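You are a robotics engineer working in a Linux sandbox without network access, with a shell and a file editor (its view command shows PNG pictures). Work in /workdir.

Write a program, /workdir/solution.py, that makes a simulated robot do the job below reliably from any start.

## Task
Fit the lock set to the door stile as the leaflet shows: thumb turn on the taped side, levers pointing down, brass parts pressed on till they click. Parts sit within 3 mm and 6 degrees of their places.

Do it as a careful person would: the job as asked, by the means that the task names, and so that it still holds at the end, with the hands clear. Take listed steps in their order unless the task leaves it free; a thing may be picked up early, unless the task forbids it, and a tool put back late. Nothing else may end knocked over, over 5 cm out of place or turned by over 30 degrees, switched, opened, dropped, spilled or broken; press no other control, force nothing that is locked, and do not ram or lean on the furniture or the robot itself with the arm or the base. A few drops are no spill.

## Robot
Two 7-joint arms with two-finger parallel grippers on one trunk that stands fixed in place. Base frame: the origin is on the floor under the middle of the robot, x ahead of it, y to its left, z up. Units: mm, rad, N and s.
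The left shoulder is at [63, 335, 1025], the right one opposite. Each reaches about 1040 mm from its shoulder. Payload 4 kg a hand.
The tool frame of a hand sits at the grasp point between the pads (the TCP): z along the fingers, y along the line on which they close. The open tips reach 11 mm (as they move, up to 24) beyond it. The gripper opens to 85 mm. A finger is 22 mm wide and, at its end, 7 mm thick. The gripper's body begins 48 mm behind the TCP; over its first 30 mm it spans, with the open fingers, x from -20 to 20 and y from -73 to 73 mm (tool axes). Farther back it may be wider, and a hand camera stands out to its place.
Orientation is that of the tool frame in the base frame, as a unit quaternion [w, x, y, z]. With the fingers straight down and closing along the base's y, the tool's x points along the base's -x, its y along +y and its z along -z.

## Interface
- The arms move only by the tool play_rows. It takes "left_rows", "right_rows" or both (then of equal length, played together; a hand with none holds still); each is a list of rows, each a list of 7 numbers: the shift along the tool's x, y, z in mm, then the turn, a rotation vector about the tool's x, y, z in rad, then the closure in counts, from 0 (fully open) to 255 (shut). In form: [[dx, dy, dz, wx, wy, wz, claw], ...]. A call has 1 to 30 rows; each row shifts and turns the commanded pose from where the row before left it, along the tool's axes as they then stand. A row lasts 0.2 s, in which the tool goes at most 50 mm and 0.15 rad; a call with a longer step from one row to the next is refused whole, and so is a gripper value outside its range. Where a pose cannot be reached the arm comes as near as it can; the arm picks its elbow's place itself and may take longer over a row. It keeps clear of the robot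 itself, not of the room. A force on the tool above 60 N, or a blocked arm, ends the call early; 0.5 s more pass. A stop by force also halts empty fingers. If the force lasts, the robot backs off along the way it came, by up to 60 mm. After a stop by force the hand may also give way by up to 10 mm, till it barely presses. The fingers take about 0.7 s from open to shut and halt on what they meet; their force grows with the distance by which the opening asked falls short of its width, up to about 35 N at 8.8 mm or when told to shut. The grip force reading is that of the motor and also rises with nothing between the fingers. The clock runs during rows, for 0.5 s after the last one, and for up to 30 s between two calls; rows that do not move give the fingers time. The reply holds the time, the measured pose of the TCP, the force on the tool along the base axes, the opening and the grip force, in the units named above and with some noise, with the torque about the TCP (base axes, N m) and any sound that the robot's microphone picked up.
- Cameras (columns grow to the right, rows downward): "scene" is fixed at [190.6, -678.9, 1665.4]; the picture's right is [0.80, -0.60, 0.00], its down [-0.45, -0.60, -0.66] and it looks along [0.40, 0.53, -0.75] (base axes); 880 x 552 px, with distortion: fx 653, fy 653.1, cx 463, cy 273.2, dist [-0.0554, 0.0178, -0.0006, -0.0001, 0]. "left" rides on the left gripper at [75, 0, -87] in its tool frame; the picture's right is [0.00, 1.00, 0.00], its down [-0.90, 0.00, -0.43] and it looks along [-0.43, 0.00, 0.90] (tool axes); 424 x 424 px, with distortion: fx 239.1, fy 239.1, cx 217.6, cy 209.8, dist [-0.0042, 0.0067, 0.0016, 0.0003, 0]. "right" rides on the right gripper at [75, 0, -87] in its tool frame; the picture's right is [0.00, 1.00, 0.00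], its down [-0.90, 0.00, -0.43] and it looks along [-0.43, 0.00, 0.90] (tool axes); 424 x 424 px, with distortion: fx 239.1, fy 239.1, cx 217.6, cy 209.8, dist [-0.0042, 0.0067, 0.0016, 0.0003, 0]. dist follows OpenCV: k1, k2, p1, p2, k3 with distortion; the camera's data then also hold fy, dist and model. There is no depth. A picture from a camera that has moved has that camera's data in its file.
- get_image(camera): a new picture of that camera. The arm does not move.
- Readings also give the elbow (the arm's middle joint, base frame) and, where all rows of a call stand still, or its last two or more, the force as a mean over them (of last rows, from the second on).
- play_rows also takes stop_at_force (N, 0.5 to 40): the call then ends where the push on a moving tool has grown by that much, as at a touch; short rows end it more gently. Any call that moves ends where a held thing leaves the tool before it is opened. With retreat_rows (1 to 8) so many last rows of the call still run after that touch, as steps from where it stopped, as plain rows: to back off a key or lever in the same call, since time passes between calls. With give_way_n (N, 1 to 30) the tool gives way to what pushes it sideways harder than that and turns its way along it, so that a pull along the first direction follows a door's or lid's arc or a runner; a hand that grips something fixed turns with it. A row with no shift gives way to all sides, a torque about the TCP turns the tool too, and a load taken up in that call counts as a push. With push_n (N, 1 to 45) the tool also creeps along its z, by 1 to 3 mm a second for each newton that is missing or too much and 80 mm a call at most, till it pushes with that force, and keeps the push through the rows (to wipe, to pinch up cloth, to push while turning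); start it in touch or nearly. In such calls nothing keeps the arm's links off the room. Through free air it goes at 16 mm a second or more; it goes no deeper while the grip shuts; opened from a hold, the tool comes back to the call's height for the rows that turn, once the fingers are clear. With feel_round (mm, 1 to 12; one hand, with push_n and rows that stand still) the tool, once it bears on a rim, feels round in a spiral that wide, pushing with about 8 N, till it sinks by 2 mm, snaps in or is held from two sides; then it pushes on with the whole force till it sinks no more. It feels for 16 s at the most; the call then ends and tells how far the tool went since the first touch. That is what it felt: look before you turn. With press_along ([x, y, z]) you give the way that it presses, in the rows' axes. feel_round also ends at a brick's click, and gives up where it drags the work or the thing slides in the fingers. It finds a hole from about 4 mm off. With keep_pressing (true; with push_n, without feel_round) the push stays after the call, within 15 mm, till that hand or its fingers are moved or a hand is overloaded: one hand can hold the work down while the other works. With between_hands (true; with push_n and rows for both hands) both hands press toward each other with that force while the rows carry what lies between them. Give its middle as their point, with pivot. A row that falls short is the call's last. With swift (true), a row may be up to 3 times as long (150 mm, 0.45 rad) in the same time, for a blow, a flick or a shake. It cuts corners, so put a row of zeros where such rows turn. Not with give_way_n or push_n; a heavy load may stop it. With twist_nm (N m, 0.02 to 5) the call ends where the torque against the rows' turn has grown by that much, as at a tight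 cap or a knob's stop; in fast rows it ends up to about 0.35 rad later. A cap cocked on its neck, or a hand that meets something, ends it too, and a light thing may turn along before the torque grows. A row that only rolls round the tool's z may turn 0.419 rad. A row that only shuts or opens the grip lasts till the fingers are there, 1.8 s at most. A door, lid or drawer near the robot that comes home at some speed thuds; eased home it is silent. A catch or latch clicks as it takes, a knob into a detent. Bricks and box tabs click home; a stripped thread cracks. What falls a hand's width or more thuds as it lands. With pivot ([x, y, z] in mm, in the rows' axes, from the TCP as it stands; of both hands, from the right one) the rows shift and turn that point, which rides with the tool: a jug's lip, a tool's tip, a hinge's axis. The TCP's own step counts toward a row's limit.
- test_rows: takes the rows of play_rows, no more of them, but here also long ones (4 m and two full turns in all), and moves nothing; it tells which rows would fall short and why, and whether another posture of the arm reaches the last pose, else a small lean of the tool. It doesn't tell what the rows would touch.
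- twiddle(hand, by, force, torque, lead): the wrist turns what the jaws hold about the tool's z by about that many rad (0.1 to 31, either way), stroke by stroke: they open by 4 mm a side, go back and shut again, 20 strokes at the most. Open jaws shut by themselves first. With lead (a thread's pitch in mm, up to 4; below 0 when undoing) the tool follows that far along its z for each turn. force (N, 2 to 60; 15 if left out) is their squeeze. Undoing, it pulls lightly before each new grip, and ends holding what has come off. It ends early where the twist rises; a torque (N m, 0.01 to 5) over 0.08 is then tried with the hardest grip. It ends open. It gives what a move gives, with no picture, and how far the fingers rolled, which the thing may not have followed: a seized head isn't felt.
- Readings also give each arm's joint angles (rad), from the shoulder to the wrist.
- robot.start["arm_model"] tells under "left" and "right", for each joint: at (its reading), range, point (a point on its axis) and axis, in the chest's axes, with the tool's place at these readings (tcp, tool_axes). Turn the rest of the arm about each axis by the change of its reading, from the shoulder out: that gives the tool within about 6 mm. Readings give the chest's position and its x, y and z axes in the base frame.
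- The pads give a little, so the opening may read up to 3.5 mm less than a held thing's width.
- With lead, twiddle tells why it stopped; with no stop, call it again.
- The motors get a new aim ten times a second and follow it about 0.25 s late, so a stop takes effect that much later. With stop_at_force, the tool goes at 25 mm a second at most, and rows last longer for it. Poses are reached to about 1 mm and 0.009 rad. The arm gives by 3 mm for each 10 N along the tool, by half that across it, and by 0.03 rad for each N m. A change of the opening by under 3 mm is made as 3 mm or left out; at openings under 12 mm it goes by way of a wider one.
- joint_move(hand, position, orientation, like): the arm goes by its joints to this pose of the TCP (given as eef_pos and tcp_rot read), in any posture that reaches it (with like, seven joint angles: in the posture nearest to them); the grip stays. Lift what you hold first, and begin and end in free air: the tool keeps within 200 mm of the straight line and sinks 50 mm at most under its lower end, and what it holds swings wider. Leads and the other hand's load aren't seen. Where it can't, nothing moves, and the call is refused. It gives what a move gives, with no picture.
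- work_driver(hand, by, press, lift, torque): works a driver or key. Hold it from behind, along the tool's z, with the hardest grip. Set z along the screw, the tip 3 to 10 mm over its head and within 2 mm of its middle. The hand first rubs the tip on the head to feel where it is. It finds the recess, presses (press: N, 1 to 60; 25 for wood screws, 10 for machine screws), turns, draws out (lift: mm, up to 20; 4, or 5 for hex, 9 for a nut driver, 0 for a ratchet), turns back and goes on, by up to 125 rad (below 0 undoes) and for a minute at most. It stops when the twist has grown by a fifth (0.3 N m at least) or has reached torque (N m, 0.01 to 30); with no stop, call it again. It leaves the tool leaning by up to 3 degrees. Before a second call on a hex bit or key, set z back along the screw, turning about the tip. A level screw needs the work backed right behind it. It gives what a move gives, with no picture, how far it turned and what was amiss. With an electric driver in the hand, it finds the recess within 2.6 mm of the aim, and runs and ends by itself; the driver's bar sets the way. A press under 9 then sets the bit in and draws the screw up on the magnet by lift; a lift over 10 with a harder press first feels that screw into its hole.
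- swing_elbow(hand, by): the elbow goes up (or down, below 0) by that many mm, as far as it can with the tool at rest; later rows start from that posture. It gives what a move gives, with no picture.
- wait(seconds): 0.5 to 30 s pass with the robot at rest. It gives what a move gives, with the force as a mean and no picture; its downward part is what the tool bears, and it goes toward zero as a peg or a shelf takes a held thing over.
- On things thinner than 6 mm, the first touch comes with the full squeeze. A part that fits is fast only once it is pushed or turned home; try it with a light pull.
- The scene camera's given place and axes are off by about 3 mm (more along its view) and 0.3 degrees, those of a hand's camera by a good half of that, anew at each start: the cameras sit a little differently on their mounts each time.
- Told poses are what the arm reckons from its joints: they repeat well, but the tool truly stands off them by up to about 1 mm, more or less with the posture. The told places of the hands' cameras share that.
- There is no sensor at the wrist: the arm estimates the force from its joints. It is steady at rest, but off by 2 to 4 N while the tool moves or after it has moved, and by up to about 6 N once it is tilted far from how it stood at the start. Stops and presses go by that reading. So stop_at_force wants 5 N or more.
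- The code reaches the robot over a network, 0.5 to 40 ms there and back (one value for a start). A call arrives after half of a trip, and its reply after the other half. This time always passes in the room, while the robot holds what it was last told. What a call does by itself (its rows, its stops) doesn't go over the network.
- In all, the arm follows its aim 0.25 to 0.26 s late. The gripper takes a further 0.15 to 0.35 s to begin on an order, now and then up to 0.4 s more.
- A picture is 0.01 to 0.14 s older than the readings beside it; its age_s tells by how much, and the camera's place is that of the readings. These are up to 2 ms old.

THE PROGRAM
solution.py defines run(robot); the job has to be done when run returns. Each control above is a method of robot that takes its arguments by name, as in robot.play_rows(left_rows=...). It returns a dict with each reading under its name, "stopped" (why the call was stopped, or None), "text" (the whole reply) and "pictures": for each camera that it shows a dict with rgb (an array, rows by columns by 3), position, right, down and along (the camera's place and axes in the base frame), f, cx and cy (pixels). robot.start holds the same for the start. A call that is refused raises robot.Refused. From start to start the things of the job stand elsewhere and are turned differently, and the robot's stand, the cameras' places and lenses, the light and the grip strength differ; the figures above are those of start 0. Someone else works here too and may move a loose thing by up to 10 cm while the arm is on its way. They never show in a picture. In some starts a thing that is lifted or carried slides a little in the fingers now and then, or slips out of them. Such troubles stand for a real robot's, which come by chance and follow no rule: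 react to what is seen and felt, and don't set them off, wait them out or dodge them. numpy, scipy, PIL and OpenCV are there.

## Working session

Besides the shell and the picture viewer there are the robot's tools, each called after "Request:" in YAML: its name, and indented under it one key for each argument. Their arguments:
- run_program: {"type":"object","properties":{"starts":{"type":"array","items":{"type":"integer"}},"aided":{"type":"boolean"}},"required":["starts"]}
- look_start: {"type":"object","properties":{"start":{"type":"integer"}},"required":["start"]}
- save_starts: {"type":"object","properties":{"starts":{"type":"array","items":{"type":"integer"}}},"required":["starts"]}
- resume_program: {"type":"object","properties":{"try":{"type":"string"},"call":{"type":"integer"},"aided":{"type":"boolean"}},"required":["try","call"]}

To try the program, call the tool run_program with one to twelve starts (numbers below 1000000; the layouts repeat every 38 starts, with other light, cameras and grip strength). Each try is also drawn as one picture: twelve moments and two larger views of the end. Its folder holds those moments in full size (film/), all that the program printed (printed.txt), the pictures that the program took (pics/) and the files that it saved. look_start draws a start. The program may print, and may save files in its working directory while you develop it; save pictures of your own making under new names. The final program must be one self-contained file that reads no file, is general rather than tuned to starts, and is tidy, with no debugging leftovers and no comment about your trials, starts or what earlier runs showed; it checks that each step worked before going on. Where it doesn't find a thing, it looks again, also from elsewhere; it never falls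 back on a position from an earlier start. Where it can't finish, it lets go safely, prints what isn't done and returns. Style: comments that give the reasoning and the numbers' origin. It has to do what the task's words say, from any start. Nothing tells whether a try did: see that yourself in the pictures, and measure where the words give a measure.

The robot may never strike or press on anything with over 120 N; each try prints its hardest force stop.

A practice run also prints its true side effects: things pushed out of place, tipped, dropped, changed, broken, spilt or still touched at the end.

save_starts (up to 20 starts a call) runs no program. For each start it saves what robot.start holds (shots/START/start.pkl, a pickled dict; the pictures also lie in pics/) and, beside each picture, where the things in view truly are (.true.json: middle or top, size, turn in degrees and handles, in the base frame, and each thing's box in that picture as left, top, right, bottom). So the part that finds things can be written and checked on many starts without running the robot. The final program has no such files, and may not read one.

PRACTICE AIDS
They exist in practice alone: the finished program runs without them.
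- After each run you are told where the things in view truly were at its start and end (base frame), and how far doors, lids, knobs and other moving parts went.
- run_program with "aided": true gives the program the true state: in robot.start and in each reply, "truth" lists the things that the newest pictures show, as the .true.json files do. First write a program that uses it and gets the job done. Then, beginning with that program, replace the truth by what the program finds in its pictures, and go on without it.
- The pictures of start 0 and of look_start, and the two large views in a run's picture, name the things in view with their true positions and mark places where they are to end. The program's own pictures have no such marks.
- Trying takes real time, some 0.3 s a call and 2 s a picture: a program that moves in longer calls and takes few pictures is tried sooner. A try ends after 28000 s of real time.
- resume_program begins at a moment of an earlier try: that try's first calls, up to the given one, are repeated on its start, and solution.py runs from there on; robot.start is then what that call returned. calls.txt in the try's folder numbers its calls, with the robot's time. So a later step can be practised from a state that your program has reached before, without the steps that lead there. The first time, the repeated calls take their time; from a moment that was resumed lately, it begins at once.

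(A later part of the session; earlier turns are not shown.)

Request:
run_program:
  starts: [500,501,502,503,504,505,506,507,508,509,510,511]
  aided: true

```text
start 500: the program ran to its end; ended at 1520 s after 1229 calls; force stops 0; side effects: none; picture: runs/020_start500/film.png
truly, at the start (base frame, mm): mortise lock middle [690.0, 222.0, 799.0], turned -87.0 degrees; long spindle middle [598.0, -458.0, 764.0], turned -75.0 degrees; short spindle middle [540.0, -474.0, 763.0], turned -75.0 degrees; lock faceplate middle [656.0, -442.0, 761.0], turned 15.0 degrees; lever rose middle [899.0, 77.0, 745.0], turned 148.0 degrees; lever rose middle [798.0, -1.0, 745.0], turned -40.0 degrees; red indicator middle [480.0, -60.0, 750.0], turned -85.0 degrees; thumb turn middle [553.0, -199.0, 758.0], turned -45.0 degrees; door lever middle [602.0, 121.0, 749.0], turned 154.0 degrees; door lever middle [681.0, -194.0, 749.0], turned -167.0 degrees; lock holder middle [690.0, 222.0, 760.0], turned -87.0 degrees
truly, at the end (base frame, mm): mortise lock middle [671.0, -99.0, 887.0], turned -90.0 degrees; long spindle middle [631.0, -99.0, 863.0], turned 90.0 degrees; short spindle middle [709.0, -99.0, 863.0], turned 90.0 degrees; lock faceplate middle [671.0, -99.0, 921.0], turned -90.0 degrees; lever rose middle [899.0, 77.0, 745.0], turned 148.0 degrees; lever rose middle [798.0, -1.0, 745.0], turned -40.0 degrees; red indicator middle [480.0, -60.0, 750.0], turned -85.0 degrees; thumb turn middle [553.0, -199.0, 758.0], turned -45.0 degrees; door lever middle [602.0, 121.0, 749.0], turned 154.0 degrees; door lever middle [681.0, -194.0, 749.0], turned -167.0 degrees
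[87] long spindle: it slipped out of the fingers
[115] long spindle: it slipped out of the fingers
[1227] Stopped: the faceplate couldn't be fitted
[1229] Not done: faceplate, indicator, thumb turn, right rose, left rose, right lever, left lever
time 1519.6 calls 1229 cpu 59

start 501: the program ran to its end; ended at 1320 s after 876 calls; force stops 0; side effects: none; picture: runs/020_start501/film.png
truly, at the start (base frame, mm): mortise lock middle [694.0, 394.0, 799.0], turned -120.0 degrees; long spindle middle [591.0, -377.0, 764.0], turned -109.0 degrees; short spindle middle [534.0, -358.0, 763.0], turned -109.0 degrees; lock faceplate middle [648.0, -396.0, 761.0], turned -19.0 degrees; lever rose middle [704.0, 252.0, 745.0], turned 88.0 degrees; lever rose middle [654.0, 120.0, 745.0], turned 3.0 degrees; red indicator middle [501.0, 136.0, 750.0], turned 98.0 degrees; thumb turn middle [446.0, -377.0, 758.0], turned 83.0 degrees; door lever middle [589.0, 243.0, 749.0], turned -171.0 degrees; door lever middle [608.0, -184.0, 749.0], turned 160.0 degrees; lock holder middle [694.0, 394.0, 760.0], turned -120.0 degrees
truly, at the end (base frame, mm): mortise lock middle [620.0, 0.0, 887.0], turned -90.0 degrees; lock faceplate middle [620.0, 0.0, 919.0], turned -90.0 degrees; lever rose middle [581.0, 27.0, 863.0], turned 180.0 degrees; lever rose middle [581.0, -27.0, 863.0], turned 0.0 degrees; red indicator middle [659.0, 33.0, 863.0], turned 0.0 degrees; thumb turn middle [659.0, -41.0, 863.0], turned -174.0 degrees; door lever middle [581.0, -61.0, 818.0], turned 179.0 degrees; door lever middle [580.0, 61.0, 818.0], turned -180.0 degrees
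[876] The lock set is fitted.
time 1320.1 calls 876 cpu 80

start 502: the program ran to its end; ended at 748 s after 441 calls; force stops 0; side effects: none; picture: runs/020_start502/film.png
truly, at the start (base frame, mm): mortise lock middle [676.0, 389.0, 799.0], turned -93.0 degrees; long spindle middle [709.0, -290.0, 764.0], turned -107.0 degrees; short spindle middle [652.0, -273.0, 763.0], turned -107.0 degrees; lock faceplate middle [767.0, -308.0, 761.0], turned -17.0 degrees; lever rose middle [468.0, 302.0, 745.0], turned 93.0 degrees; lever rose middle [471.0, -97.0, 745.0], turned -177.0 degrees; red indicator middle [566.0, 311.0, 750.0], turned -5.0 degrees; thumb turn middle [547.0, -228.0, 758.0], turned 13.0 degrees; door lever middle [530.0, 216.0, 749.0], turned 166.0 degrees; door lever middle [587.0, -53.0, 749.0], turned -158.0 degrees; lock holder middle [676.0, 389.0, 760.0], turned -93.0 degrees
truly, at the end (base frame, mm): mortise lock middle [670.0, 51.0, 887.0], turned -90.0 degrees; long spindle middle [631.0, 51.0, 863.0], turned -90.0 degrees; short spindle middle [709.0, 49.0, 863.0], turned -90.0 degrees; lock faceplate middle [670.0, 51.0, 919.0], turned -90.0 degrees; lever rose middle [468.0, 302.0, 745.0], turned 93.0 degrees; lever rose middle [471.0, -97.0, 745.0], turned -177.0 degrees; red indicator middle [566.0, 311.0, 750.0], turned -5.0 degrees; thumb turn middle [547.0, -228.0, 758.0], turned 13.0 degrees; door lever middle [530.0, 216.0, 749.0], turned 166.0 degrees; door lever middle [587.0, -53.0, 749.0], turned -158.0 degrees
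[80] lock: it wasn't found
[402] faceplate: it wasn't found
[438] faceplate: it wasn't found
[439] Stopped: the faceplate couldn't be fitted
[441] Not done: faceplate, indicator, thumb turn, right rose, left rose, right lever, left lever
time 748.4 calls 441 cpu 107

start 503: the program ran to its end; ended at 686 s after 340 calls; force stops 0; side effects: none; picture: runs/020_start503/film.png
truly, at the start (base frame, mm): mortise lock middle [600.0, 284.0, 799.0], turned -91.0 degrees; long spindle middle [472.0, -418.0, 764.0], turned -90.0 degrees; short spindle middle [412.0, -418.0, 763.0], turned -90.0 degrees; lock faceplate middle [532.0, -419.0, 761.0], turned 0.0 degrees; lever rose middle [655.0, 15.0, 745.0], turned 68.0 degrees; lever rose middle [330.0, -435.0, 745.0], turned 133.0 degrees; red indicator middle [548.0, 122.0, 750.0], turned -114.0 degrees; thumb turn middle [559.0, -186.0, 758.0], turned -123.0 degrees; door lever middle [389.0, 120.0, 749.0], turned -151.0 degrees; door lever middle [385.0, -185.0, 749.0], turned 147.0 degrees
truly, at the end (base frame, mm): mortise lock middle [439.0, 188.0, 761.0], turned -151.0 degrees; long spindle middle [472.0, -418.0, 764.0], turned -90.0 degrees; short spindle middle [412.0, -418.0, 763.0], turned -90.0 degrees; lock faceplate middle [532.0, -419.0, 761.0], turned 0.0 degrees; lever rose middle [655.0, 15.0, 745.0], turned 68.0 degrees; lever rose middle [330.0, -435.0, 745.0], turned 133.0 degrees; red indicator middle [548.0, 122.0, 750.0], turned -114.0 degrees; thumb turn middle [559.0, -186.0, 758.0], turned -123.0 degrees; door lever middle [388.0, 120.0, 749.0], turned -151.0 degrees; door lever middle [385.0, -185.0, 749.0], turned 147.0 degrees; parts rest middle [477.0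, -418.0, 750.0], turned -90.0 degrees
[24] lock: the fingers shut to 0 mm, not to 10
[89] lock: it slipped out of the fingers
[339] Stopped: the lock couldn't be fitted
[340] Not done: lock, long spindle, short spindle, faceplate, indicator, thumb turn, right rose, left rose, right lever, left lever
time 686.2 calls 340 cpu 186

start 504: the program ran to its end; ended at 860 s after 690 calls; force stops 0; side effects: none; picture: runs/020_start504/film.png
truly, at the start (base frame, mm): mortise lock middle [528.0, 301.0, 799.0], turned -93.0 degrees; long spindle middle [569.0, -318.0, 764.0], turned -89.0 degrees; short spindle middle [509.0, -319.0, 763.0], turned -89.0 degrees; lock faceplate middle [629.0, -316.0, 761.0], turned 1.0 degrees; lever rose middle [639.0, 90.0, 745.0], turned -57.0 degrees; lever rose middle [557.0, 98.0, 745.0], turned 78.0 degrees; red indicator middle [405.0, 204.0, 750.0], turned 166.0 degrees; thumb turn middle [395.0, -316.0, 758.0], turned -112.0 degrees; door lever middle [408.0, 116.0, 749.0], turned -169.0 degrees; door lever middle [457.0, -136.0, 749.0], turned 168.0 degrees; parts rest middle [574.0, -318.0, 750.0], turned -89.0 degrees; lock holder middle [528.0, 301.0, 760.0], turned -93.0 degrees
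truly, at the end (base frame, mm): mortise lock middle [570.0, 0.0, 887.0], turned -90.0 degrees; long spindle middle [531.0, 0.0, 863.0], turned 90.0 degrees; lock faceplate middle [570.0, 1.0, 921.0], turned -90.0 degrees; lever rose middle [639.0, 90.0, 745.0], turned -57.0 degrees; lever rose middle [366.0, 1.0, 745.0], turned 144.0 degrees; red indicator middle [609.0, 33.0, 863.0], turned 0.0 degrees; thumb turn middle [609.0, -41.0, 863.0], turned 176.0 degrees; door lever middle [408.0, 116.0, 749.0], turned -169.0 degrees; door lever middle [457.0, -136.0, 749.0], turned 168.0 degrees; lock holder middle [528.0, 301.0, 760.0], turned -93.0 degrees
[461] left rose: the right arm finds no clear way to [341.  66. 962.]
[472] left rose: the right arm finds no clear way to [341.  66. 962.]
[483] left rose: the right arm finds no clear way to [341.  66. 962.]
[494] left rose: the right arm finds no clear way to [341.  66. 962.]
[505] left rose: the right arm finds no clear way to [341.  66. 962.]
[516] left rose: the right arm finds no clear way to [341.  66. 962.]
[527] left rose: the right arm finds no clear way to [341.  66. 962.]
[538] left rose: the right arm finds no clear way to [341.  66. 962.]
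[549] left rose: the right arm finds no clear way to [341.  66. 962.]
[560] left rose: the right arm finds no clear way to [341.  66. 962.]
[569] Stopped: the left rose couldn't be fitted
[570] Not done: right rose, left rose, right lever, left lever
time 860.2 calls 570 cpu 62

start 505: the program ran to its end; ended at 609 s after 357 calls; force stops 0; side effects: none; picture: runs/020_start505/film.png
truly, at the start (base frame, mm): mortise lock middle [597.0, 402.0, 799.0], turned -90.0 degrees; long spindle middle [494.0, -334.0, 764.0], turned -108.0 degrees; short spindle middle [437.0, -315.0, 763.0], turned -108.0 degrees; lock faceplate middle [551.0, -352.0, 761.0], turned -18.0 degrees; lever rose middle [632.0, 165.0, 745.0], turned 157.0 degrees; lever rose middle [395.0, -134.0, 745.0], turned -20.0 degrees; red indicator middle [759.0, 272.0, 750.0], turned 125.0 degrees; thumb turn middle [356.0, 94.0, 758.0], turned 106.0 degrees; door lever middle [602.0, 287.0, 749.0], turned -145.0 degrees; door lever middle [519.0, -79.0, 749.0], turned 174.0 degrees; lock holder middle [597.0, 402.0, 760.0], turned -90.0 degrees; parts rest middle [499.0, -335.0, 750.0], turned -108.0 degrees; leaflet middle [802.0, -128.0, 873.0], turned -90.0 degrees
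truly, at the end (base frame, mm): mortise lock middle [571.0, 50.0, 887.0], turned -90.0 degrees; long spindle middle [531.0, 49.0, 863.0], turned 90.0 degrees; short spindle middle [609.0, 51.0, 863.0], turned 90.0 degrees; lock faceplate middle [571.0, 50.0, 920.0], turned -90.0 degrees; lever rose middle [632.0, 165.0, 745.0], turned 157.0 degrees; lever rose middle [395.0, -134.0, 745.0], turned -20.0 degrees; red indicator middle [759.0, 272.0, 750.0], turned 125.0 degrees; thumb turn middle [356.0, 94.0, 758.0], turned 106.0 degrees; door lever middle [602.0, 287.0, 749.0], turned -145.0 degrees; door lever middle [519.0, -79.0, 749.0], turned 174.0 degrees; parts rest middle [499.0, -335.0, 750.0], turned -108.0 degrees; lock holder middle [597.0, 402.0, 760.0], turned -90.0 degrees
[324] faceplate: it wasn't found
[355] faceplate: it wasn't found
[355] Stopped: the faceplate couldn't be fitted
[357] Not done: faceplate, indicator, thumb turn, right rose, left rose, right lever, left lever
time 609.0 calls 357 cpu 71

start 506: the program ran to its end; ended at 1206 s after 799 calls; force stops 0; side effects: none; picture: runs/020_start506/film.png
truly, at the start (base frame, mm): mortise lock middle [737.0, 359.0, 799.0], turned -105.0 degrees; long spindle middle [552.0, -403.0, 764.0], turned -109.0 degrees; short spindle middle [495.0, -384.0, 763.0], turned -109.0 degrees; lock faceplate middle [609.0, -422.0, 761.0], turned -19.0 degrees; lever rose middle [467.0, 202.0, 745.0], turned 64.0 degrees; lever rose middle [420.0, -176.0, 745.0], turned 165.0 degrees; red indicator middle [629.0, 248.0, 750.0], turned 53.0 degrees; thumb turn middle [437.0, -78.0, 758.0], turned 144.0 degrees; door lever middle [596.0, 143.0, 749.0], turned 171.0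 degrees; door lever middle [614.0, -99.0, 749.0], turned -166.0 degrees
truly, at the end (base frame, mm): mortise lock middle [620.0, 0.0, 887.0], turned -90.0 degrees; lock faceplate middle [620.0, 0.0, 919.0], turned -90.0 degrees; lever rose middle [581.0, 27.0, 863.0], turned 180.0 degrees; lever rose middle [581.0, -27.0, 863.0], turned 180.0 degrees; red indicator middle [659.0, 33.0, 863.0], turned 0.0 degrees; thumb turn middle [659.0, -41.0, 863.0], turned -3.0 degrees; door lever middle [581.0, -61.0, 818.0], turned 179.0 degrees; door lever middle [581.0, 61.0, 818.0], turned -2.0 degrees; parts rest middle [557.0, -405.0, 750.0], turned -109.0 degrees
[798] The lock set is fitted.
time 1206.2 calls 798 cpu 77

start 507: the program ran to its end; ended at 575 s after 351 calls; force stops 0; side effects: none; picture: runs/020_start507/film.png
truly, at the start (base frame, mm): mortise lock middle [647.0, 294.0, 799.0], turned -112.0 degrees; long spindle middle [601.0, -495.0, 764.0], turned -116.0 degrees; short spindle middle [547.0, -468.0, 763.0], turned -116.0 degrees; lock faceplate middle [655.0, -521.0, 761.0], turned -26.0 degrees; lever rose middle [499.0, -54.0, 745.0], turned 106.0 degrees; lever rose middle [596.0, -256.0, 745.0], turned 37.0 degrees; red indicator middle [532.0, 119.0, 750.0], turned -15.0 degrees; thumb turn middle [563.0, -366.0, 758.0], turned -167.0 degrees; door lever middle [698.0, 87.0, 749.0], turned 153.0 degrees; door lever middle [707.0, -280.0, 749.0], turned -169.0 degrees
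truly, at the end (base frame, mm): mortise lock middle [670.0, -99.0, 887.0], turned -90.0 degrees; long spindle middle [631.0, -100.0, 863.0], turned 89.0 degrees; short spindle middle [709.0, -101.0, 863.0], turned 90.0 degrees; lock faceplate middle [670.0, -99.0, 920.0], turned -90.0 degrees; lever rose middle [499.0, -54.0, 745.0], turned 106.0 degrees; lever rose middle [596.0, -256.0, 745.0], turned 37.0 degrees; red indicator middle [532.0, 119.0, 750.0], turned -15.0 degrees; thumb turn middle [563.0, -366.0, 758.0], turned -167.0 degrees; door lever middle [698.0, 87.0, 749.0], turned 153.0 degrees; door lever middle [707.0, -280.0, 749.0], turned -169.0 degrees
[315] faceplate: it wasn't found
[349] faceplate: it wasn't found
[349] Stopped: the faceplate couldn't be fitted
[351] Not done: faceplate, indicator, thumb turn, right rose, left rose, right lever, left lever
time 574.6 calls 351 cpu 76

start 508: the program ran to its end; ended at 524 s after 315 calls; force stops 0; side effects: none; picture: runs/020_start508/film.png
truly, at the start (base frame, mm): mortise lock middle [678.0, 357.0, 799.0], turned -60.0 degrees; long spindle middle [548.0, -460.0, 764.0], turned -82.0 degrees; short spindle middle [488.0, -468.0, 763.0], turned -82.0 degrees; lock faceplate middle [607.0, -451.0, 761.0], turned 8.0 degrees; lever rose middle [656.0, 180.0, 745.0], turned -79.0 degrees; lever rose middle [476.0, -158.0, 745.0], turned 28.0 degrees; red indicator middle [487.0, 305.0, 750.0], turned 26.0 degrees; thumb turn middle [429.0, -272.0, 758.0], turned 110.0 degrees; door lever middle [586.0, 39.0, 749.0], turned -144.0 degrees; door lever middle [620.0, -163.0, 749.0], turned -171.0 degrees
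truly, at the end (base frame, mm): mortise lock middle [570.0, -50.0, 887.0], turned -90.0 degrees; long spindle middle [531.0, -51.0, 863.0], turned 90.0 degrees; short spindle middle [609.0, -51.0, 863.0], turned 90.0 degrees; lock faceplate middle [570.0, -50.0, 920.0], turned -90.0 degrees; lever rose middle [656.0, 180.0, 745.0], turned -79.0 degrees; lever rose middle [476.0, -158.0, 745.0], turned 28.0 degrees; red indicator middle [487.0, 305.0, 750.0], turned 26.0 degrees; thumb turn middle [429.0, -272.0, 758.0], turned 110.0 degrees; door lever middle [586.0, 39.0, 749.0], turned -144.0 degrees; door lever middle [620.0, -163.0, 749.0], turned -171.0 degrees; parts rest middle [553.0, -459.0, 750.0], turned -82.0 degrees
[279] faceplate: it wasn't found
[312] faceplate: it wasn't found
[313] Stopped: the faceplate couldn't be fitted
[315] Not done: faceplate, indicator, thumb turn, right rose, left rose, right lever, left lever
time 523.6 calls 315 cpu 70

start 509: the program ran to its end; ended at 1491 s after 960 calls; force stops 0; side effects: none; picture: runs/020_start509/film.png
truly, at the start (base frame, mm): mortise lock middle [561.0, 515.0, 799.0], turned -92.0 degrees; long spindle middle [576.0, -239.0, 764.0], turned -74.0 degrees; short spindle middle [518.0, -255.0, 763.0], turned -74.0 degrees; lock faceplate middle [633.0, -223.0, 761.0], turned 16.0 degrees; lever rose middle [387.0, 230.0, 745.0], turned -169.0 degrees; lever rose middle [621.0, 240.0, 745.0], turned -126.0 degrees; red indicator middle [601.0, 378.0, 750.0], turned -144.0 degrees; thumb turn middle [615.0, -19.0, 758.0], turned 77.0 degrees; door lever middle [492.0, 284.0, 749.0], turned 176.0 degrees; door lever middle [512.0, -71.0, 749.0], turned 165.0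 degrees; lock holder middle [561.0, 515.0, 760.0], turned -92.0 degrees
truly, at the end (base frame, mm): mortise lock middle [570.0, 100.0, 887.0], turned -90.0 degrees; long spindle middle [531.0, 96.0, 863.0], turned 90.0 degrees; lock faceplate middle [570.0, 101.0, 921.0], turned -90.0 degrees; lever rose middle [531.0, 73.0, 863.0], turned 0.0 degrees; lever rose middle [531.0, 127.0, 863.0], turned -180.0 degrees; red indicator middle [609.0, 133.0, 863.0], turned -180.0 degrees; thumb turn middle [609.0, 59.0, 863.0], turned 175.0 degrees; door lever middle [531.0, 39.0, 818.0], turned 1.0 degrees; door lever middle [531.0, 161.0, 818.0], turned -176.0 degrees; lock holder middle [561.0, 514.0, 760.0], turned -92.0 degrees
[660] left rose: it slipped out of the fingers
[679] left rose: it slipped out of the fingers
[707] left rose: it slipped out of the fingers
[726] left rose: it slipped out of the fingers
[744] left rose: it slipped out of the fingers
[764] left rose: it slipped out of the fingers
[785] left rose: it slipped out of the fingers
[960] The lock set is fitted.
time 1490.9 calls 960 cpu 93

start 510: the program ran to its end; ended at 2284 s after 1514 calls; force stops 0; side effects: none; picture: runs/020_start510/film.png
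truly, at the start (base frame, mm): mortise lock middle [648.0, 383.0, 799.0], turned -63.0 degrees; long spindle middle [564.0, -348.0, 764.0], turned -102.0 degrees; short spindle middle [505.0, -335.0, 763.0], turned -102.0 degrees; lock faceplate middle [623.0, -360.0, 761.0], turned -12.0 degrees; lever rose middle [481.0, 413.0, 745.0], turned 114.0 degrees; lever rose middle [383.0, -19.0, 745.0], turned -164.0 degrees; red indicator middle [708.0, 188.0, 750.0], turned 61.0 degrees; thumb turn middle [410.0, 122.0, 758.0], turned 1.0 degrees; door lever middle [516.0, 155.0, 749.0], turned 145.0 degrees; door lever middle [493.0, -142.0, 749.0], turned 161.0 degrees
truly, at the end (base frame, mm): mortise lock middle [570.0, 51.0, 887.0], turned -90.0 degrees; long spindle middle [531.0, 48.0, 863.0], turned 90.0 degrees; lock faceplate middle [570.0, 51.0, 921.0], turned -90.0 degrees; lever rose middle [531.0, 77.0, 863.0], turned 0.0 degrees; lever rose middle [531.0, 23.0, 863.0], turned 0.0 degrees; red indicator middle [609.0, 83.0, 863.0], turned -180.0 degrees; thumb turn middle [609.0, 10.0, 863.0], turned 1.0 degrees; door lever middle [531.0, -10.0, 818.0], turned 177.0 degrees; door lever middle [493.0, -142.0, 749.0], turned 161.0 degrees; parts rest middle [569.0, -349.0, 750.0], turned -102.0 degrees
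[1508] Stopped: the right lever couldn't be fitted
[1512] Not done: right lever, left lever
time 2283.8 calls 1512 cpu 94

start 511: the program ran to its end; ended at 389 s after 214 calls; force stops 0; side effects: none; picture: runs/020_start511/film.png
truly, at the start (base frame, mm): mortise lock middle [653.0, 257.0, 799.0], turned -105.0 degrees; long spindle middle [441.0, -503.0, 764.0], turned -55.0 degrees; short spindle middle [392.0, -537.0, 763.0], turned -55.0 degrees; lock faceplate middle [490.0, -469.0, 761.0], turned 35.0 degrees; lever rose middle [717.0, 11.0, 745.0], turned -166.0 degrees; lever rose middle [645.0, -338.0, 745.0], turned -175.0 degrees; red indicator middle [591.0, 89.0, 750.0], turned 169.0 degrees; thumb turn middle [548.0, -259.0, 758.0], turned -125.0 degrees; door lever middle [365.0, 54.0, 749.0], turned 148.0 degrees; door lever middle [393.0, -320.0, 749.0], turned 169.0 degrees; lock holder middle [653.0, 257.0, 760.0], turned -105.0 degrees
truly, at the end (base frame, mm): mortise lock middle [520.0, -100.0, 887.0], turned -90.0 degrees; long spindle middle [481.0, -100.0, 863.0], turned -90.0 degrees; short spindle middle [392.0, -537.0, 763.0], turned -55.0 degrees; lock faceplate middle [490.0, -469.0, 761.0], turned 35.0 degrees; lever rose middle [717.0, 11.0, 745.0], turned -166.0 degrees; lever rose middle [645.0, -338.0, 745.0], turned -175.0 degrees; red indicator middle [591.0, 89.0, 750.0], turned 169.0 degrees; thumb turn middle [548.0, -259.0, 758.0], turned -125.0 degrees; door lever middle [365.0, 54.0, 749.0], turned 148.0 degrees; door lever middle [393.0, -320.0, 749.0], turned 169.0 degrees; parts rest middle [445.0, -500.0, 750.0], turned -55.0 degrees
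[212] short spindle: no hand can get at it
[213] short spindle: no hand can get at it
[213] short spindle: no hand can get at it
[213] short spindle: no hand can get at it
[213] short spindle: no hand can get at it
[213] short spindle: no hand can get at it
[213] short spindle: no hand can get at it
[213] short spindle: no hand can get at it
[213] short spindle: no hand can get at it
[213] short spindle: no hand can get at it
[213] Stopped: the short spindle couldn't be fitted
[214] Not done: short spindle, faceplate, indicator, thumb turn, right rose, left rose, right lever, left lever
time 389.4 calls 214 cpu 58
```

```bash
cd /workdir; for s in 500 501 502 503 504 505 506 507 508 509 510 511; do echo "== $s"; grep -E "stands_out|SLACK" runs/020_start$s/log.txt | cut -c1-120 | head -22; done
```

```text
== 500
  69   113   stands_out pic11 0.3 [0.73, 0.75] ([670.0, -99.0, 887.0], -90.0, 0)
 173   270   stands_out pic25 7.4 [0.79, 0.71] ([631.0, -107.0, 863.0], 90.0, 1)
 195   294   stands_out pic27 -0.2 [0.79, 0.73] ([631.0, -99.0, 863.0], 90.0, 0)
 249   386   stands_out pic35 3.1 [0.7, 0.6] ([709.0, -115.0, 863.0], 90.0, 0)
 265   407   stands_out pic37 -1.0 [0.7, 0.93] ([709.0, -99.0, 863.0], 90.0, 0)
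 305   467   stands_out pic45 2.6 [0.65, 0.72] ([670.0, -99.0, 921.0], -90.0, 5)
 326   492   stands_out pic47 2.6 [0.66, 0.71] ([670.0, -99.0, 921.0], -90.0, 5)
 348   517   stands_out pic49 2.6 [0.66, 0.7] ([670.0, -99.0, 921.0], -90.0, 5)
 370   542   stands_out pic51 2.6 [0.66, 0.7] ([670.0, -99.0, 921.0], -90.0, 5)
 393   568   stands_out pic53 2.7 [0.65, 0.7] ([671.0, -99.0, 921.0], -90.0, 5)
 416   594   stands_out pic55 2.6 [0.65, 0.7] ([671.0, -99.0, 921.0], -90.0, 5)
 445   626   stands_out pic57 2.6 [0.64, 0.71] ([671.0, -99.0, 921.0], -90.0, 5)
 467   651   stands_out pic59 2.6 [0.65, 0.7] ([670.0, -99.0, 921.0], -90.0, 5)
 490   677   stands_out pic61 2.6 [0.66, 0.7] ([670.0, -99.0, 921.0], -90.0, 5)
 514   704   stands_out pic63 2.6 [0.65, 0.71] ([671.0, -99.0, 921.0], -90.0, 5)
 543   736   stands_out pic65 2.7 [0.66, 0.69] ([671.0, -99.0, 921.0], -90.0, 5)
 572   767   stands_out pic67 2.7 [0.66, 0.68] ([671.0, -99.0, 921.0], -90.0, 5)
 601   799   stands_out pic69 2.7 [0.66, 0.68] ([671.0, -99.0, 921.0], -90.0, 5)
 630   831   stands_out pic71 2.7 [0.66, 0.7] ([671.0, -99.0, 921.0], -90.0, 5)
 652   856   stands_out pic73 2.6 [0.65, 0.71] ([671.0, -99.0, 921.0], -90.0, 5)
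 680   887   stands_out pic75 2.7 [0.66, 0.69] ([671.0, -99.0, 921.0], -90.0, 5)
 705   915   stands_out pic77 2.6 [0.66, 0.7] ([671.0, -99.0, 921.0], -90.0, 5)
== 501
  48    97   stands_out pic11 0.5 [0.6, 0.72] ([620.0, 1.0, 887.0], -90.0, 0)
 110   199   stands_out pic19 7.0 [0.74, 0.54] ([659.0, -15.0, 863.0], 90.0, 0)
 127   219   stands_out pic21 0.9 [0.74, 0.38] ([659.0, 0.0, 863.0], 90.0, 0)
 189   317   stands_out pic29 7.2 [0.7, 0.68] ([581.0, -7.0, 863.0], 90.0, 0)
 217   347   stands_out pic31 -0.2 [0.7, 0.66] ([581.0, 1.0, 863.0], 89.0, 0)
 260   404   stands_out pic39 0.9 [0.52, 0.82] ([620.0, 0.0, 920.0], -90.0, 0)
 277   423   stands_out pic41 0.7 [0.53, 0.88] ([620.0, 0.0, 919.0], -90.0, 0)
 354   547   stands_out pic50 -0.1 [0.55, 0.59] ([659.0, 33.0, 863.0], 0.0, 90)
 409   622   stands_out pic58 0.2 [0.8, 0.69] ([659.0, -41.0, 863.0], -174.0, 90)
 488   735   stands_out pic67 0.3 [0.71, 0.68] ([581.0, -27.0, 863.0], 0.0, 90)
 558   841   stands_out pic76 1.6 [0.68, 0.47] ([581.0, 29.0, 863.0], -180.0, 90)
 573   864   stands_out pic78 -0.8 [0.65, 0.54] ([581.0, 27.0, 863.0], 180.0, 90)
 666  1007   stands_out pic88 8.1 [0.71, 0.51] ([580.0, 61.0, 818.0], -180.0, 90)
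 693  1040   stands_out pic90 7.4 [0.7, 0.55] ([580.0, 61.0, 818.0], -180.0, 90)
 719  1073   stands_out pic92 6.5 [0.71, 0.59] ([580.0, 61.0, 818.0], -180.0, 90)
 739  1101   stands_out pic94 7.3 [0.7, 0.52] ([580.0, 61.0, 818.0], -180.0, 90)
 760  1132   stands_out pic96 4.5 [0.58, 0.54] ([580.0, 61.0, 818.0], -180.0, 90)
 788  1179   stands_out pic98 -0.7 [0.61, 0.7] ([580.0, 61.0, 818.0], -180.0, 90)
 872  1307   stands_out pic107 0.0 [0.64, 0.78] ([581.0, -61.0, 818.0], 179.0, 90)
== 502
 140   290   stands_out pic34 1.0 [0.75, 0.67] ([670.0, 51.0, 887.0], -90.0, 0)
 201   369   stands_out pic42 6.7 [0.68, 0.26] ([709.0, 37.0, 863.0], -90.0, 0)
 214   385   stands_out pic44 1.1 [0.61, 0.32] ([709.0, 49.0, 863.0], -90.0, 0)
 265   458   stands_out pic52 6.9 [0.55, 0.65] ([631.0, 44.0, 863.0], -90.0, 0)
 293   488   stands_out pic54 -0.0 [0.47, 0.59] ([631.0, 51.0, 863.0], -90.0, 0)
 343   553   stands_out pic62 0.4 [0.43, 0.79] ([670.0, 50.0, 920.0], -90.0, 0)
 366   579   stands_out pic64 lost [0.34, 0.0] ([670.0, 51.0, 919.0], -90.0, 0)
== 503
== 504
  58   109   stands_out pic11 3.0 [0.73, 0.63] ([571.0, 0.0, 887.0], -90.0, 0)
  71   124   stands_out pic13 -0.3 [0.68, 0.67] ([571.0, 0.0, 887.0], -90.0, 0)
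 121   219   stands_out pic21 6.9 [0.79, 0.68] ([531.0, -7.0, 863.0], 90.0, 0)
 134   235   stands_out pic23 -0.1 [0.79, 0.7] ([531.0, 0.0, 863.0], 90.0, 0)
 185   320   stands_out pic31 6.7 [0.78, 0.44] ([609.0, -16.0, 863.0], 90.0, 0)
 198   337   stands_out pic33 -0.1 [0.79, 0.34] ([609.0, 0.0, 863.0], 90.0, 0)
 247   400   stands_out pic41 0.6 [0.55, 0.6] ([570.0, 1.0, 921.0], -90.0, 5)
 276   431   stands_out pic43 2.9 [0.55, 0.44] ([570.0, 1.0, 921.0], -90.0, 5)
 302   459   stands_out pic45 1.2 [0.56, 0.53] ([570.0, 1.0, 921.0], -90.0, 5)
 360   560   stands_out pic54 0.2 [0.75, 0.57] ([609.0, 33.0, 863.0], 0.0, 90)
 363   563 stands_out pic55 lost [0.65, 0.0] ([609.0, 1.0, 863.0], 90.0, 0)
 363   563 SLACK failed 
 426   650   stands_out pic63 0.2 [0.82, 0.73] ([609.0, -41.0, 863.0], 176.0, 90)
== 505
  67   116   stands_out pic11 1.0 [0.65, 0.61] ([571.0, 50.0, 887.0], -90.0, 0)
 112   202   stands_out pic19 18.5 [0.74, 0.5] ([609.0, 32.0, 863.0], 90.0, 0)
 133   228   stands_out pic21 -0.7 [0.74, 0.55] ([609.0, 51.0, 863.0], 90.0, 0)
 192   324   stands_out pic29 5.9 [0.74, 0.77] ([531.0, 44.0, 863.0], 90.0, 0)
 211   346   stands_out pic31 1.8 [0.73, 0.75] ([531.0, 49.0, 863.0], 90.0, 0)
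 240   374   stands_out pic33 1.5 [0.73, 0.74] ([531.0, 49.0, 863.0], 90.0, 0)
 291   441   stands_out pic41 lost [0.67, 0.0] ([571.0, 50.0, 920.0], -90.0, 1)
== 506
  59   103   stands_out pic11 1.1 [0.78, 0.66] ([619.0, 0.0, 887.0], -90.0, 0)
 112   196   stands_out pic19 16.4 [0.81, 0.44] ([659.0, -15.0, 863.0], 90.0, 0)
 127   213   stands_out pic21 0.9 [0.82, 0.38] ([659.0, -2.0, 863.0], 90.0, 0)
 174   295   stands_out pic29 5.9 [0.79, 0.73] ([581.0, -5.0, 863.0], 90.0, 0)
 203   326   stands_out pic31 1.5 [0.8, 0.71] ([581.0, -1.0, 863.0], 90.0, 0)
 219   343   stands_out pic33 1.2 [0.8, 0.71] ([581.0, -1.0, 863.0], 90.0, 0)
 267   404   stands_out pic41 1.0 [0.7, 0.69] ([620.0, 0.0, 920.0], -90.0, 0)
 291   430   stands_out pic43 0.2 [0.7, 0.74] ([620.0, 0.0, 919.0], -90.0, 0)
 359   537   stands_out pic52 -0.4 [0.76, 0.63] ([659.0, 33.0, 863.0], 0.0, 90)
 417   615   stands_out pic60 0.4 [0.82, 0.72] ([659.0, -41.0, 863.0], -3.0, 90)
 485   717   stands_out pic69 1.8 [0.69, 0.53] ([581.0, 28.0, 863.0], 180.0, 90)
 507   741   stands_out pic71 0.4 [0.7, 0.59] ([581.0, 27.0, 863.0], 180.0, 90)
 574   844   stands_out pic80 1.7 [0.75, 0.55] ([581.0, -28.0, 863.0], 180.0, 90)
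 599   877   stands_out pic82 0.3 [0.76, 0.65] ([581.0, -27.0, 863.0], 180.0, 90)
 700  1046   stands_out pic92 8.7 [0.77, 0.57] ([581.0, 61.0, 818.0], -2.0, 90)
 721  1075   stands_out pic94 -0.7 [0.71, 0.85] ([581.0, 61.0, 818.0], -2.0, 90)
 794  1193   stands_out pic103 -0.6 [0.73, 0.78] ([581.0, -61.0, 818.0], 179.0, 90)
== 507
  53    98   stands_out pic11 0.2 [0.76, 0.78] ([670.0, -99.0, 887.0], -90.0, 0)
 115   193   stands_out pic19 5.8 [0.77, 0.51] ([709.0, -116.0, 863.0], 90.0, 0)
 143   222   stands_out pic21 1.1 [0.77, 0.47] ([709.0, -100.0, 863.0], 90.0, 0)
 197   311   stands_out pic29 7.1 [0.72, 0.68] ([631.0, -107.0, 863.0], 90.0, 0)
 226   340   stands_out pic31 0.6 [0.74, 0.68] ([631.0, -100.0, 863.0], 89.0, 0)
 279   405   stands_out pic39 lost [0.63, 0.0] ([670.0, -99.0, 920.0], -90.0, 0)
== 508
  55    94   stands_out pic11 0.5 [0.59, 0.72] ([570.0, -50.0, 887.0], -90.0, 0)
 107   185   stands_out pic19 6.9 [0.77, 0.68] ([531.0, -57.0, 863.0], 90.0, 0)
 120   200   stands_out pic21 1.2 [0.77, 0.66] ([531.0, -51.0, 863.0], 90.0, 0)
 171   284   stands_out pic29 18.8 [0.82, 0.54] ([609.0, -64.0, 863.0], 90.0, 0)
 197   311   stands_out pic31 1.2 [0.82, 0.5] ([609.0, -51.0, 863.0], 90.0, 0)
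 246   375   stands_out pic39 lost [0.57, 0.0] ([570.0, -50.0, 920.0], -90.0, 0)
== 509
  62   134   stands_out pic11 0.2 [0.7, 0.75] ([571.0, 100.0, 887.0], -90.0, 0)
 125   236   stands_out pic19 6.7 [0.7, 0.66] ([531.0, 93.0, 863.0], 90.0, 0)
 146   259   stands_out pic21 0.5 [0.7, 0.66] ([531.0, 100.0, 863.0], 89.0, 0)
 196   345   stands_out pic29 17.6 [0.68, 0.32] ([609.0, 84.0, 863.0], 90.0, 0)
 218   370   stands_out pic31 0.7 [0.68, 0.35] ([609.0, 100.0, 863.0], 90.0, 0)
 266   432   stands_out pic39 0.2 [0.51, 0.66] ([570.0, 101.0, 921.0], -90.0, 5)
 289   458   stands_out pic41 -0.2 [0.41, 0.62] ([570.0, 101.0, 921.0], -90.0, 5)
 359   577   stands_out pic50 0.0 [0.64, 0.57] ([609.0, 133.0, 863.0], -180.0, 90)
 421   669   stands_out pic58 0.4 [0.79, 0.67] ([609.0, 59.0, 863.0], 176.0, 90)
 505   790   stands_out pic67 0.1 [0.65, 0.56] ([531.0, 127.0, 863.0], -180.0, 90)
 565   902   stands_out pic76 1.4 [0.68, 0.6] ([531.0, 72.0, 863.0], 0.0, 90)
 568   911   stands_out pic77 -0.0 [0.69, 0.59] ([609.0, 133.0, 863.0], -180.0, 90)
 595   945   stands_out pic79 0.0 [0.7, 0.61] ([609.0, 133.0, 863.0], -180.0, 90)
 598   947   stands_out pic80 0.4 [0.67, 0.53] ([609.0, 59.0, 863.0], 176.0, 90)
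 625   976   stands_out pic82 0.4 [0.68, 0.5] ([609.0, 59.0, 863.0], 175.0, 90)
 628   985   stands_out pic83 1.3 [0.69, 0.56] ([531.0, 72.0, 863.0], 0.0, 90)
 645  1004   stands_out pic85 -0.4 [0.69, 0.72] ([531.0, 73.0, 863.0], 0.0, 90)
 648  1012   stands_out pic86 0.1 [0.55, 0.53] ([531.0, 127.0, 863.0], -180.0, 90)
 667  1039   stands_out pic88 -0.4 [0.56, 0.6] ([531.0, 127.0, 863.0], -180.0, 90)
 685  1064   stands_out pic90 -0.3 [0.55, 0.54] ([531.0, 127.0, 863.0], -180.0, 90)
 712  1097   stands_out pic92 -0.4 [0.54, 0.57] ([531.0, 127.0, 863.0], -180.0, 90)
 732  1124   stands_out pic94 -0.3 [0.54, 0.56] ([531.0, 127.0, 863.0], -180.0, 90)
== 510
  69   124   stands_out pic11 0.8 [0.73, 0.67] ([570.0, 51.0, 887.0], -90.0, 0)
 126   221   stands_out pic19 16.9 [0.79, 0.33] ([609.0, 35.0, 863.0], 90.0, 0)
 139   237   stands_out pic21 1.6 [0.79, 0.34] ([609.0, 49.0, 863.0], 90.0, 0)
 157   257   stands_out pic23 0.4 [0.79, 0.39] ([609.0, 50.0, 863.0], 90.0, 0)
 211   350   stands_out pic31 7.0 [0.78, 0.71] ([531.0, 43.0, 863.0], 90.0, 0)
 233   376   stands_out pic33 0.7 [0.79, 0.73] ([531.0, 50.0, 863.0], 90.0, 0)
 278   438   stands_out pic41 0.5 [0.55, 0.73] ([570.0, 51.0, 921.0], -90.0, 5)
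 306   469   stands_out pic43 3.0 [0.57, 0.5] ([570.0, 51.0, 921.0], -90.0, 5)
 334   500   stands_out pic45 1.7 [0.56, 0.71] ([570.0, 51.0, 921.0], -90.0, 5)
 407   627   stands_out pic54 -0.2 [0.59, 0.58] ([609.0, 83.0, 863.0], -180.0, 90)
 463   701   stands_out pic62 0.3 [0.78, 0.68] ([609.0, 10.0, 863.0], 1.0, 90)
 547   821   stands_out pic71 -0.2 [0.79, 0.73] ([531.0, 23.0, 863.0], 0.0, 90)
 629   936   stands_out pic80 -0.2 [0.6, 0.59] ([531.0, 77.0, 863.0], 0.0, 90)
 714  1097   stands_out pic90 8.0 [0.81, 0.65] ([531.0, -10.0, 818.0], 177.0, 90)
 737  1129   stands_out pic92 7.4 [0.81, 0.66] ([531.0, -10.0, 818.0], 177.0, 90)
 758  1160   stands_out pic94 6.6 [0.81, 0.65] ([531.0, -10.0, 818.0], 177.0, 90)
 777  1190   stands_out pic96 7.7 [0.81, 0.61] ([531.0, -10.0, 818.0], 177.0, 90)
 796  1219   stands_out pic98 9.2 [0.8, 0.63] ([531.0, -10.0, 818.0], 177.0, 90)
 815  1249   stands_out pic100 7.2 [0.81, 0.65] ([531.0, -10.0, 818.0], 177.0, 90)
 834  1279   stands_out pic102 8.0 [0.8, 0.64] ([531.0, -10.0, 818.0], 177.0, 90)
 858  1313   stands_out pic104 7.3 [0.81, 0.64] ([531.0, -10.0, 818.0], 177.0, 90)
 885  1350   stands_out pic106 7.8 [0.82, 0.62] ([531.0, -10.0, 818.0], 177.0, 90)
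== 511
  57   104   stands_out pic11 0.2 [0.65, 0.68] ([520.0, -100.0, 887.0], -90.0, 0)
 157   284   stands_out pic30 7.1 [0.67, 0.62] ([481.0, -92.0, 863.0], -90.0, 0)
 175   307   stands_out pic32 -0.2 [0.67, 0.64] ([481.0, -100.0, 863.0], -90.0, 0)
```

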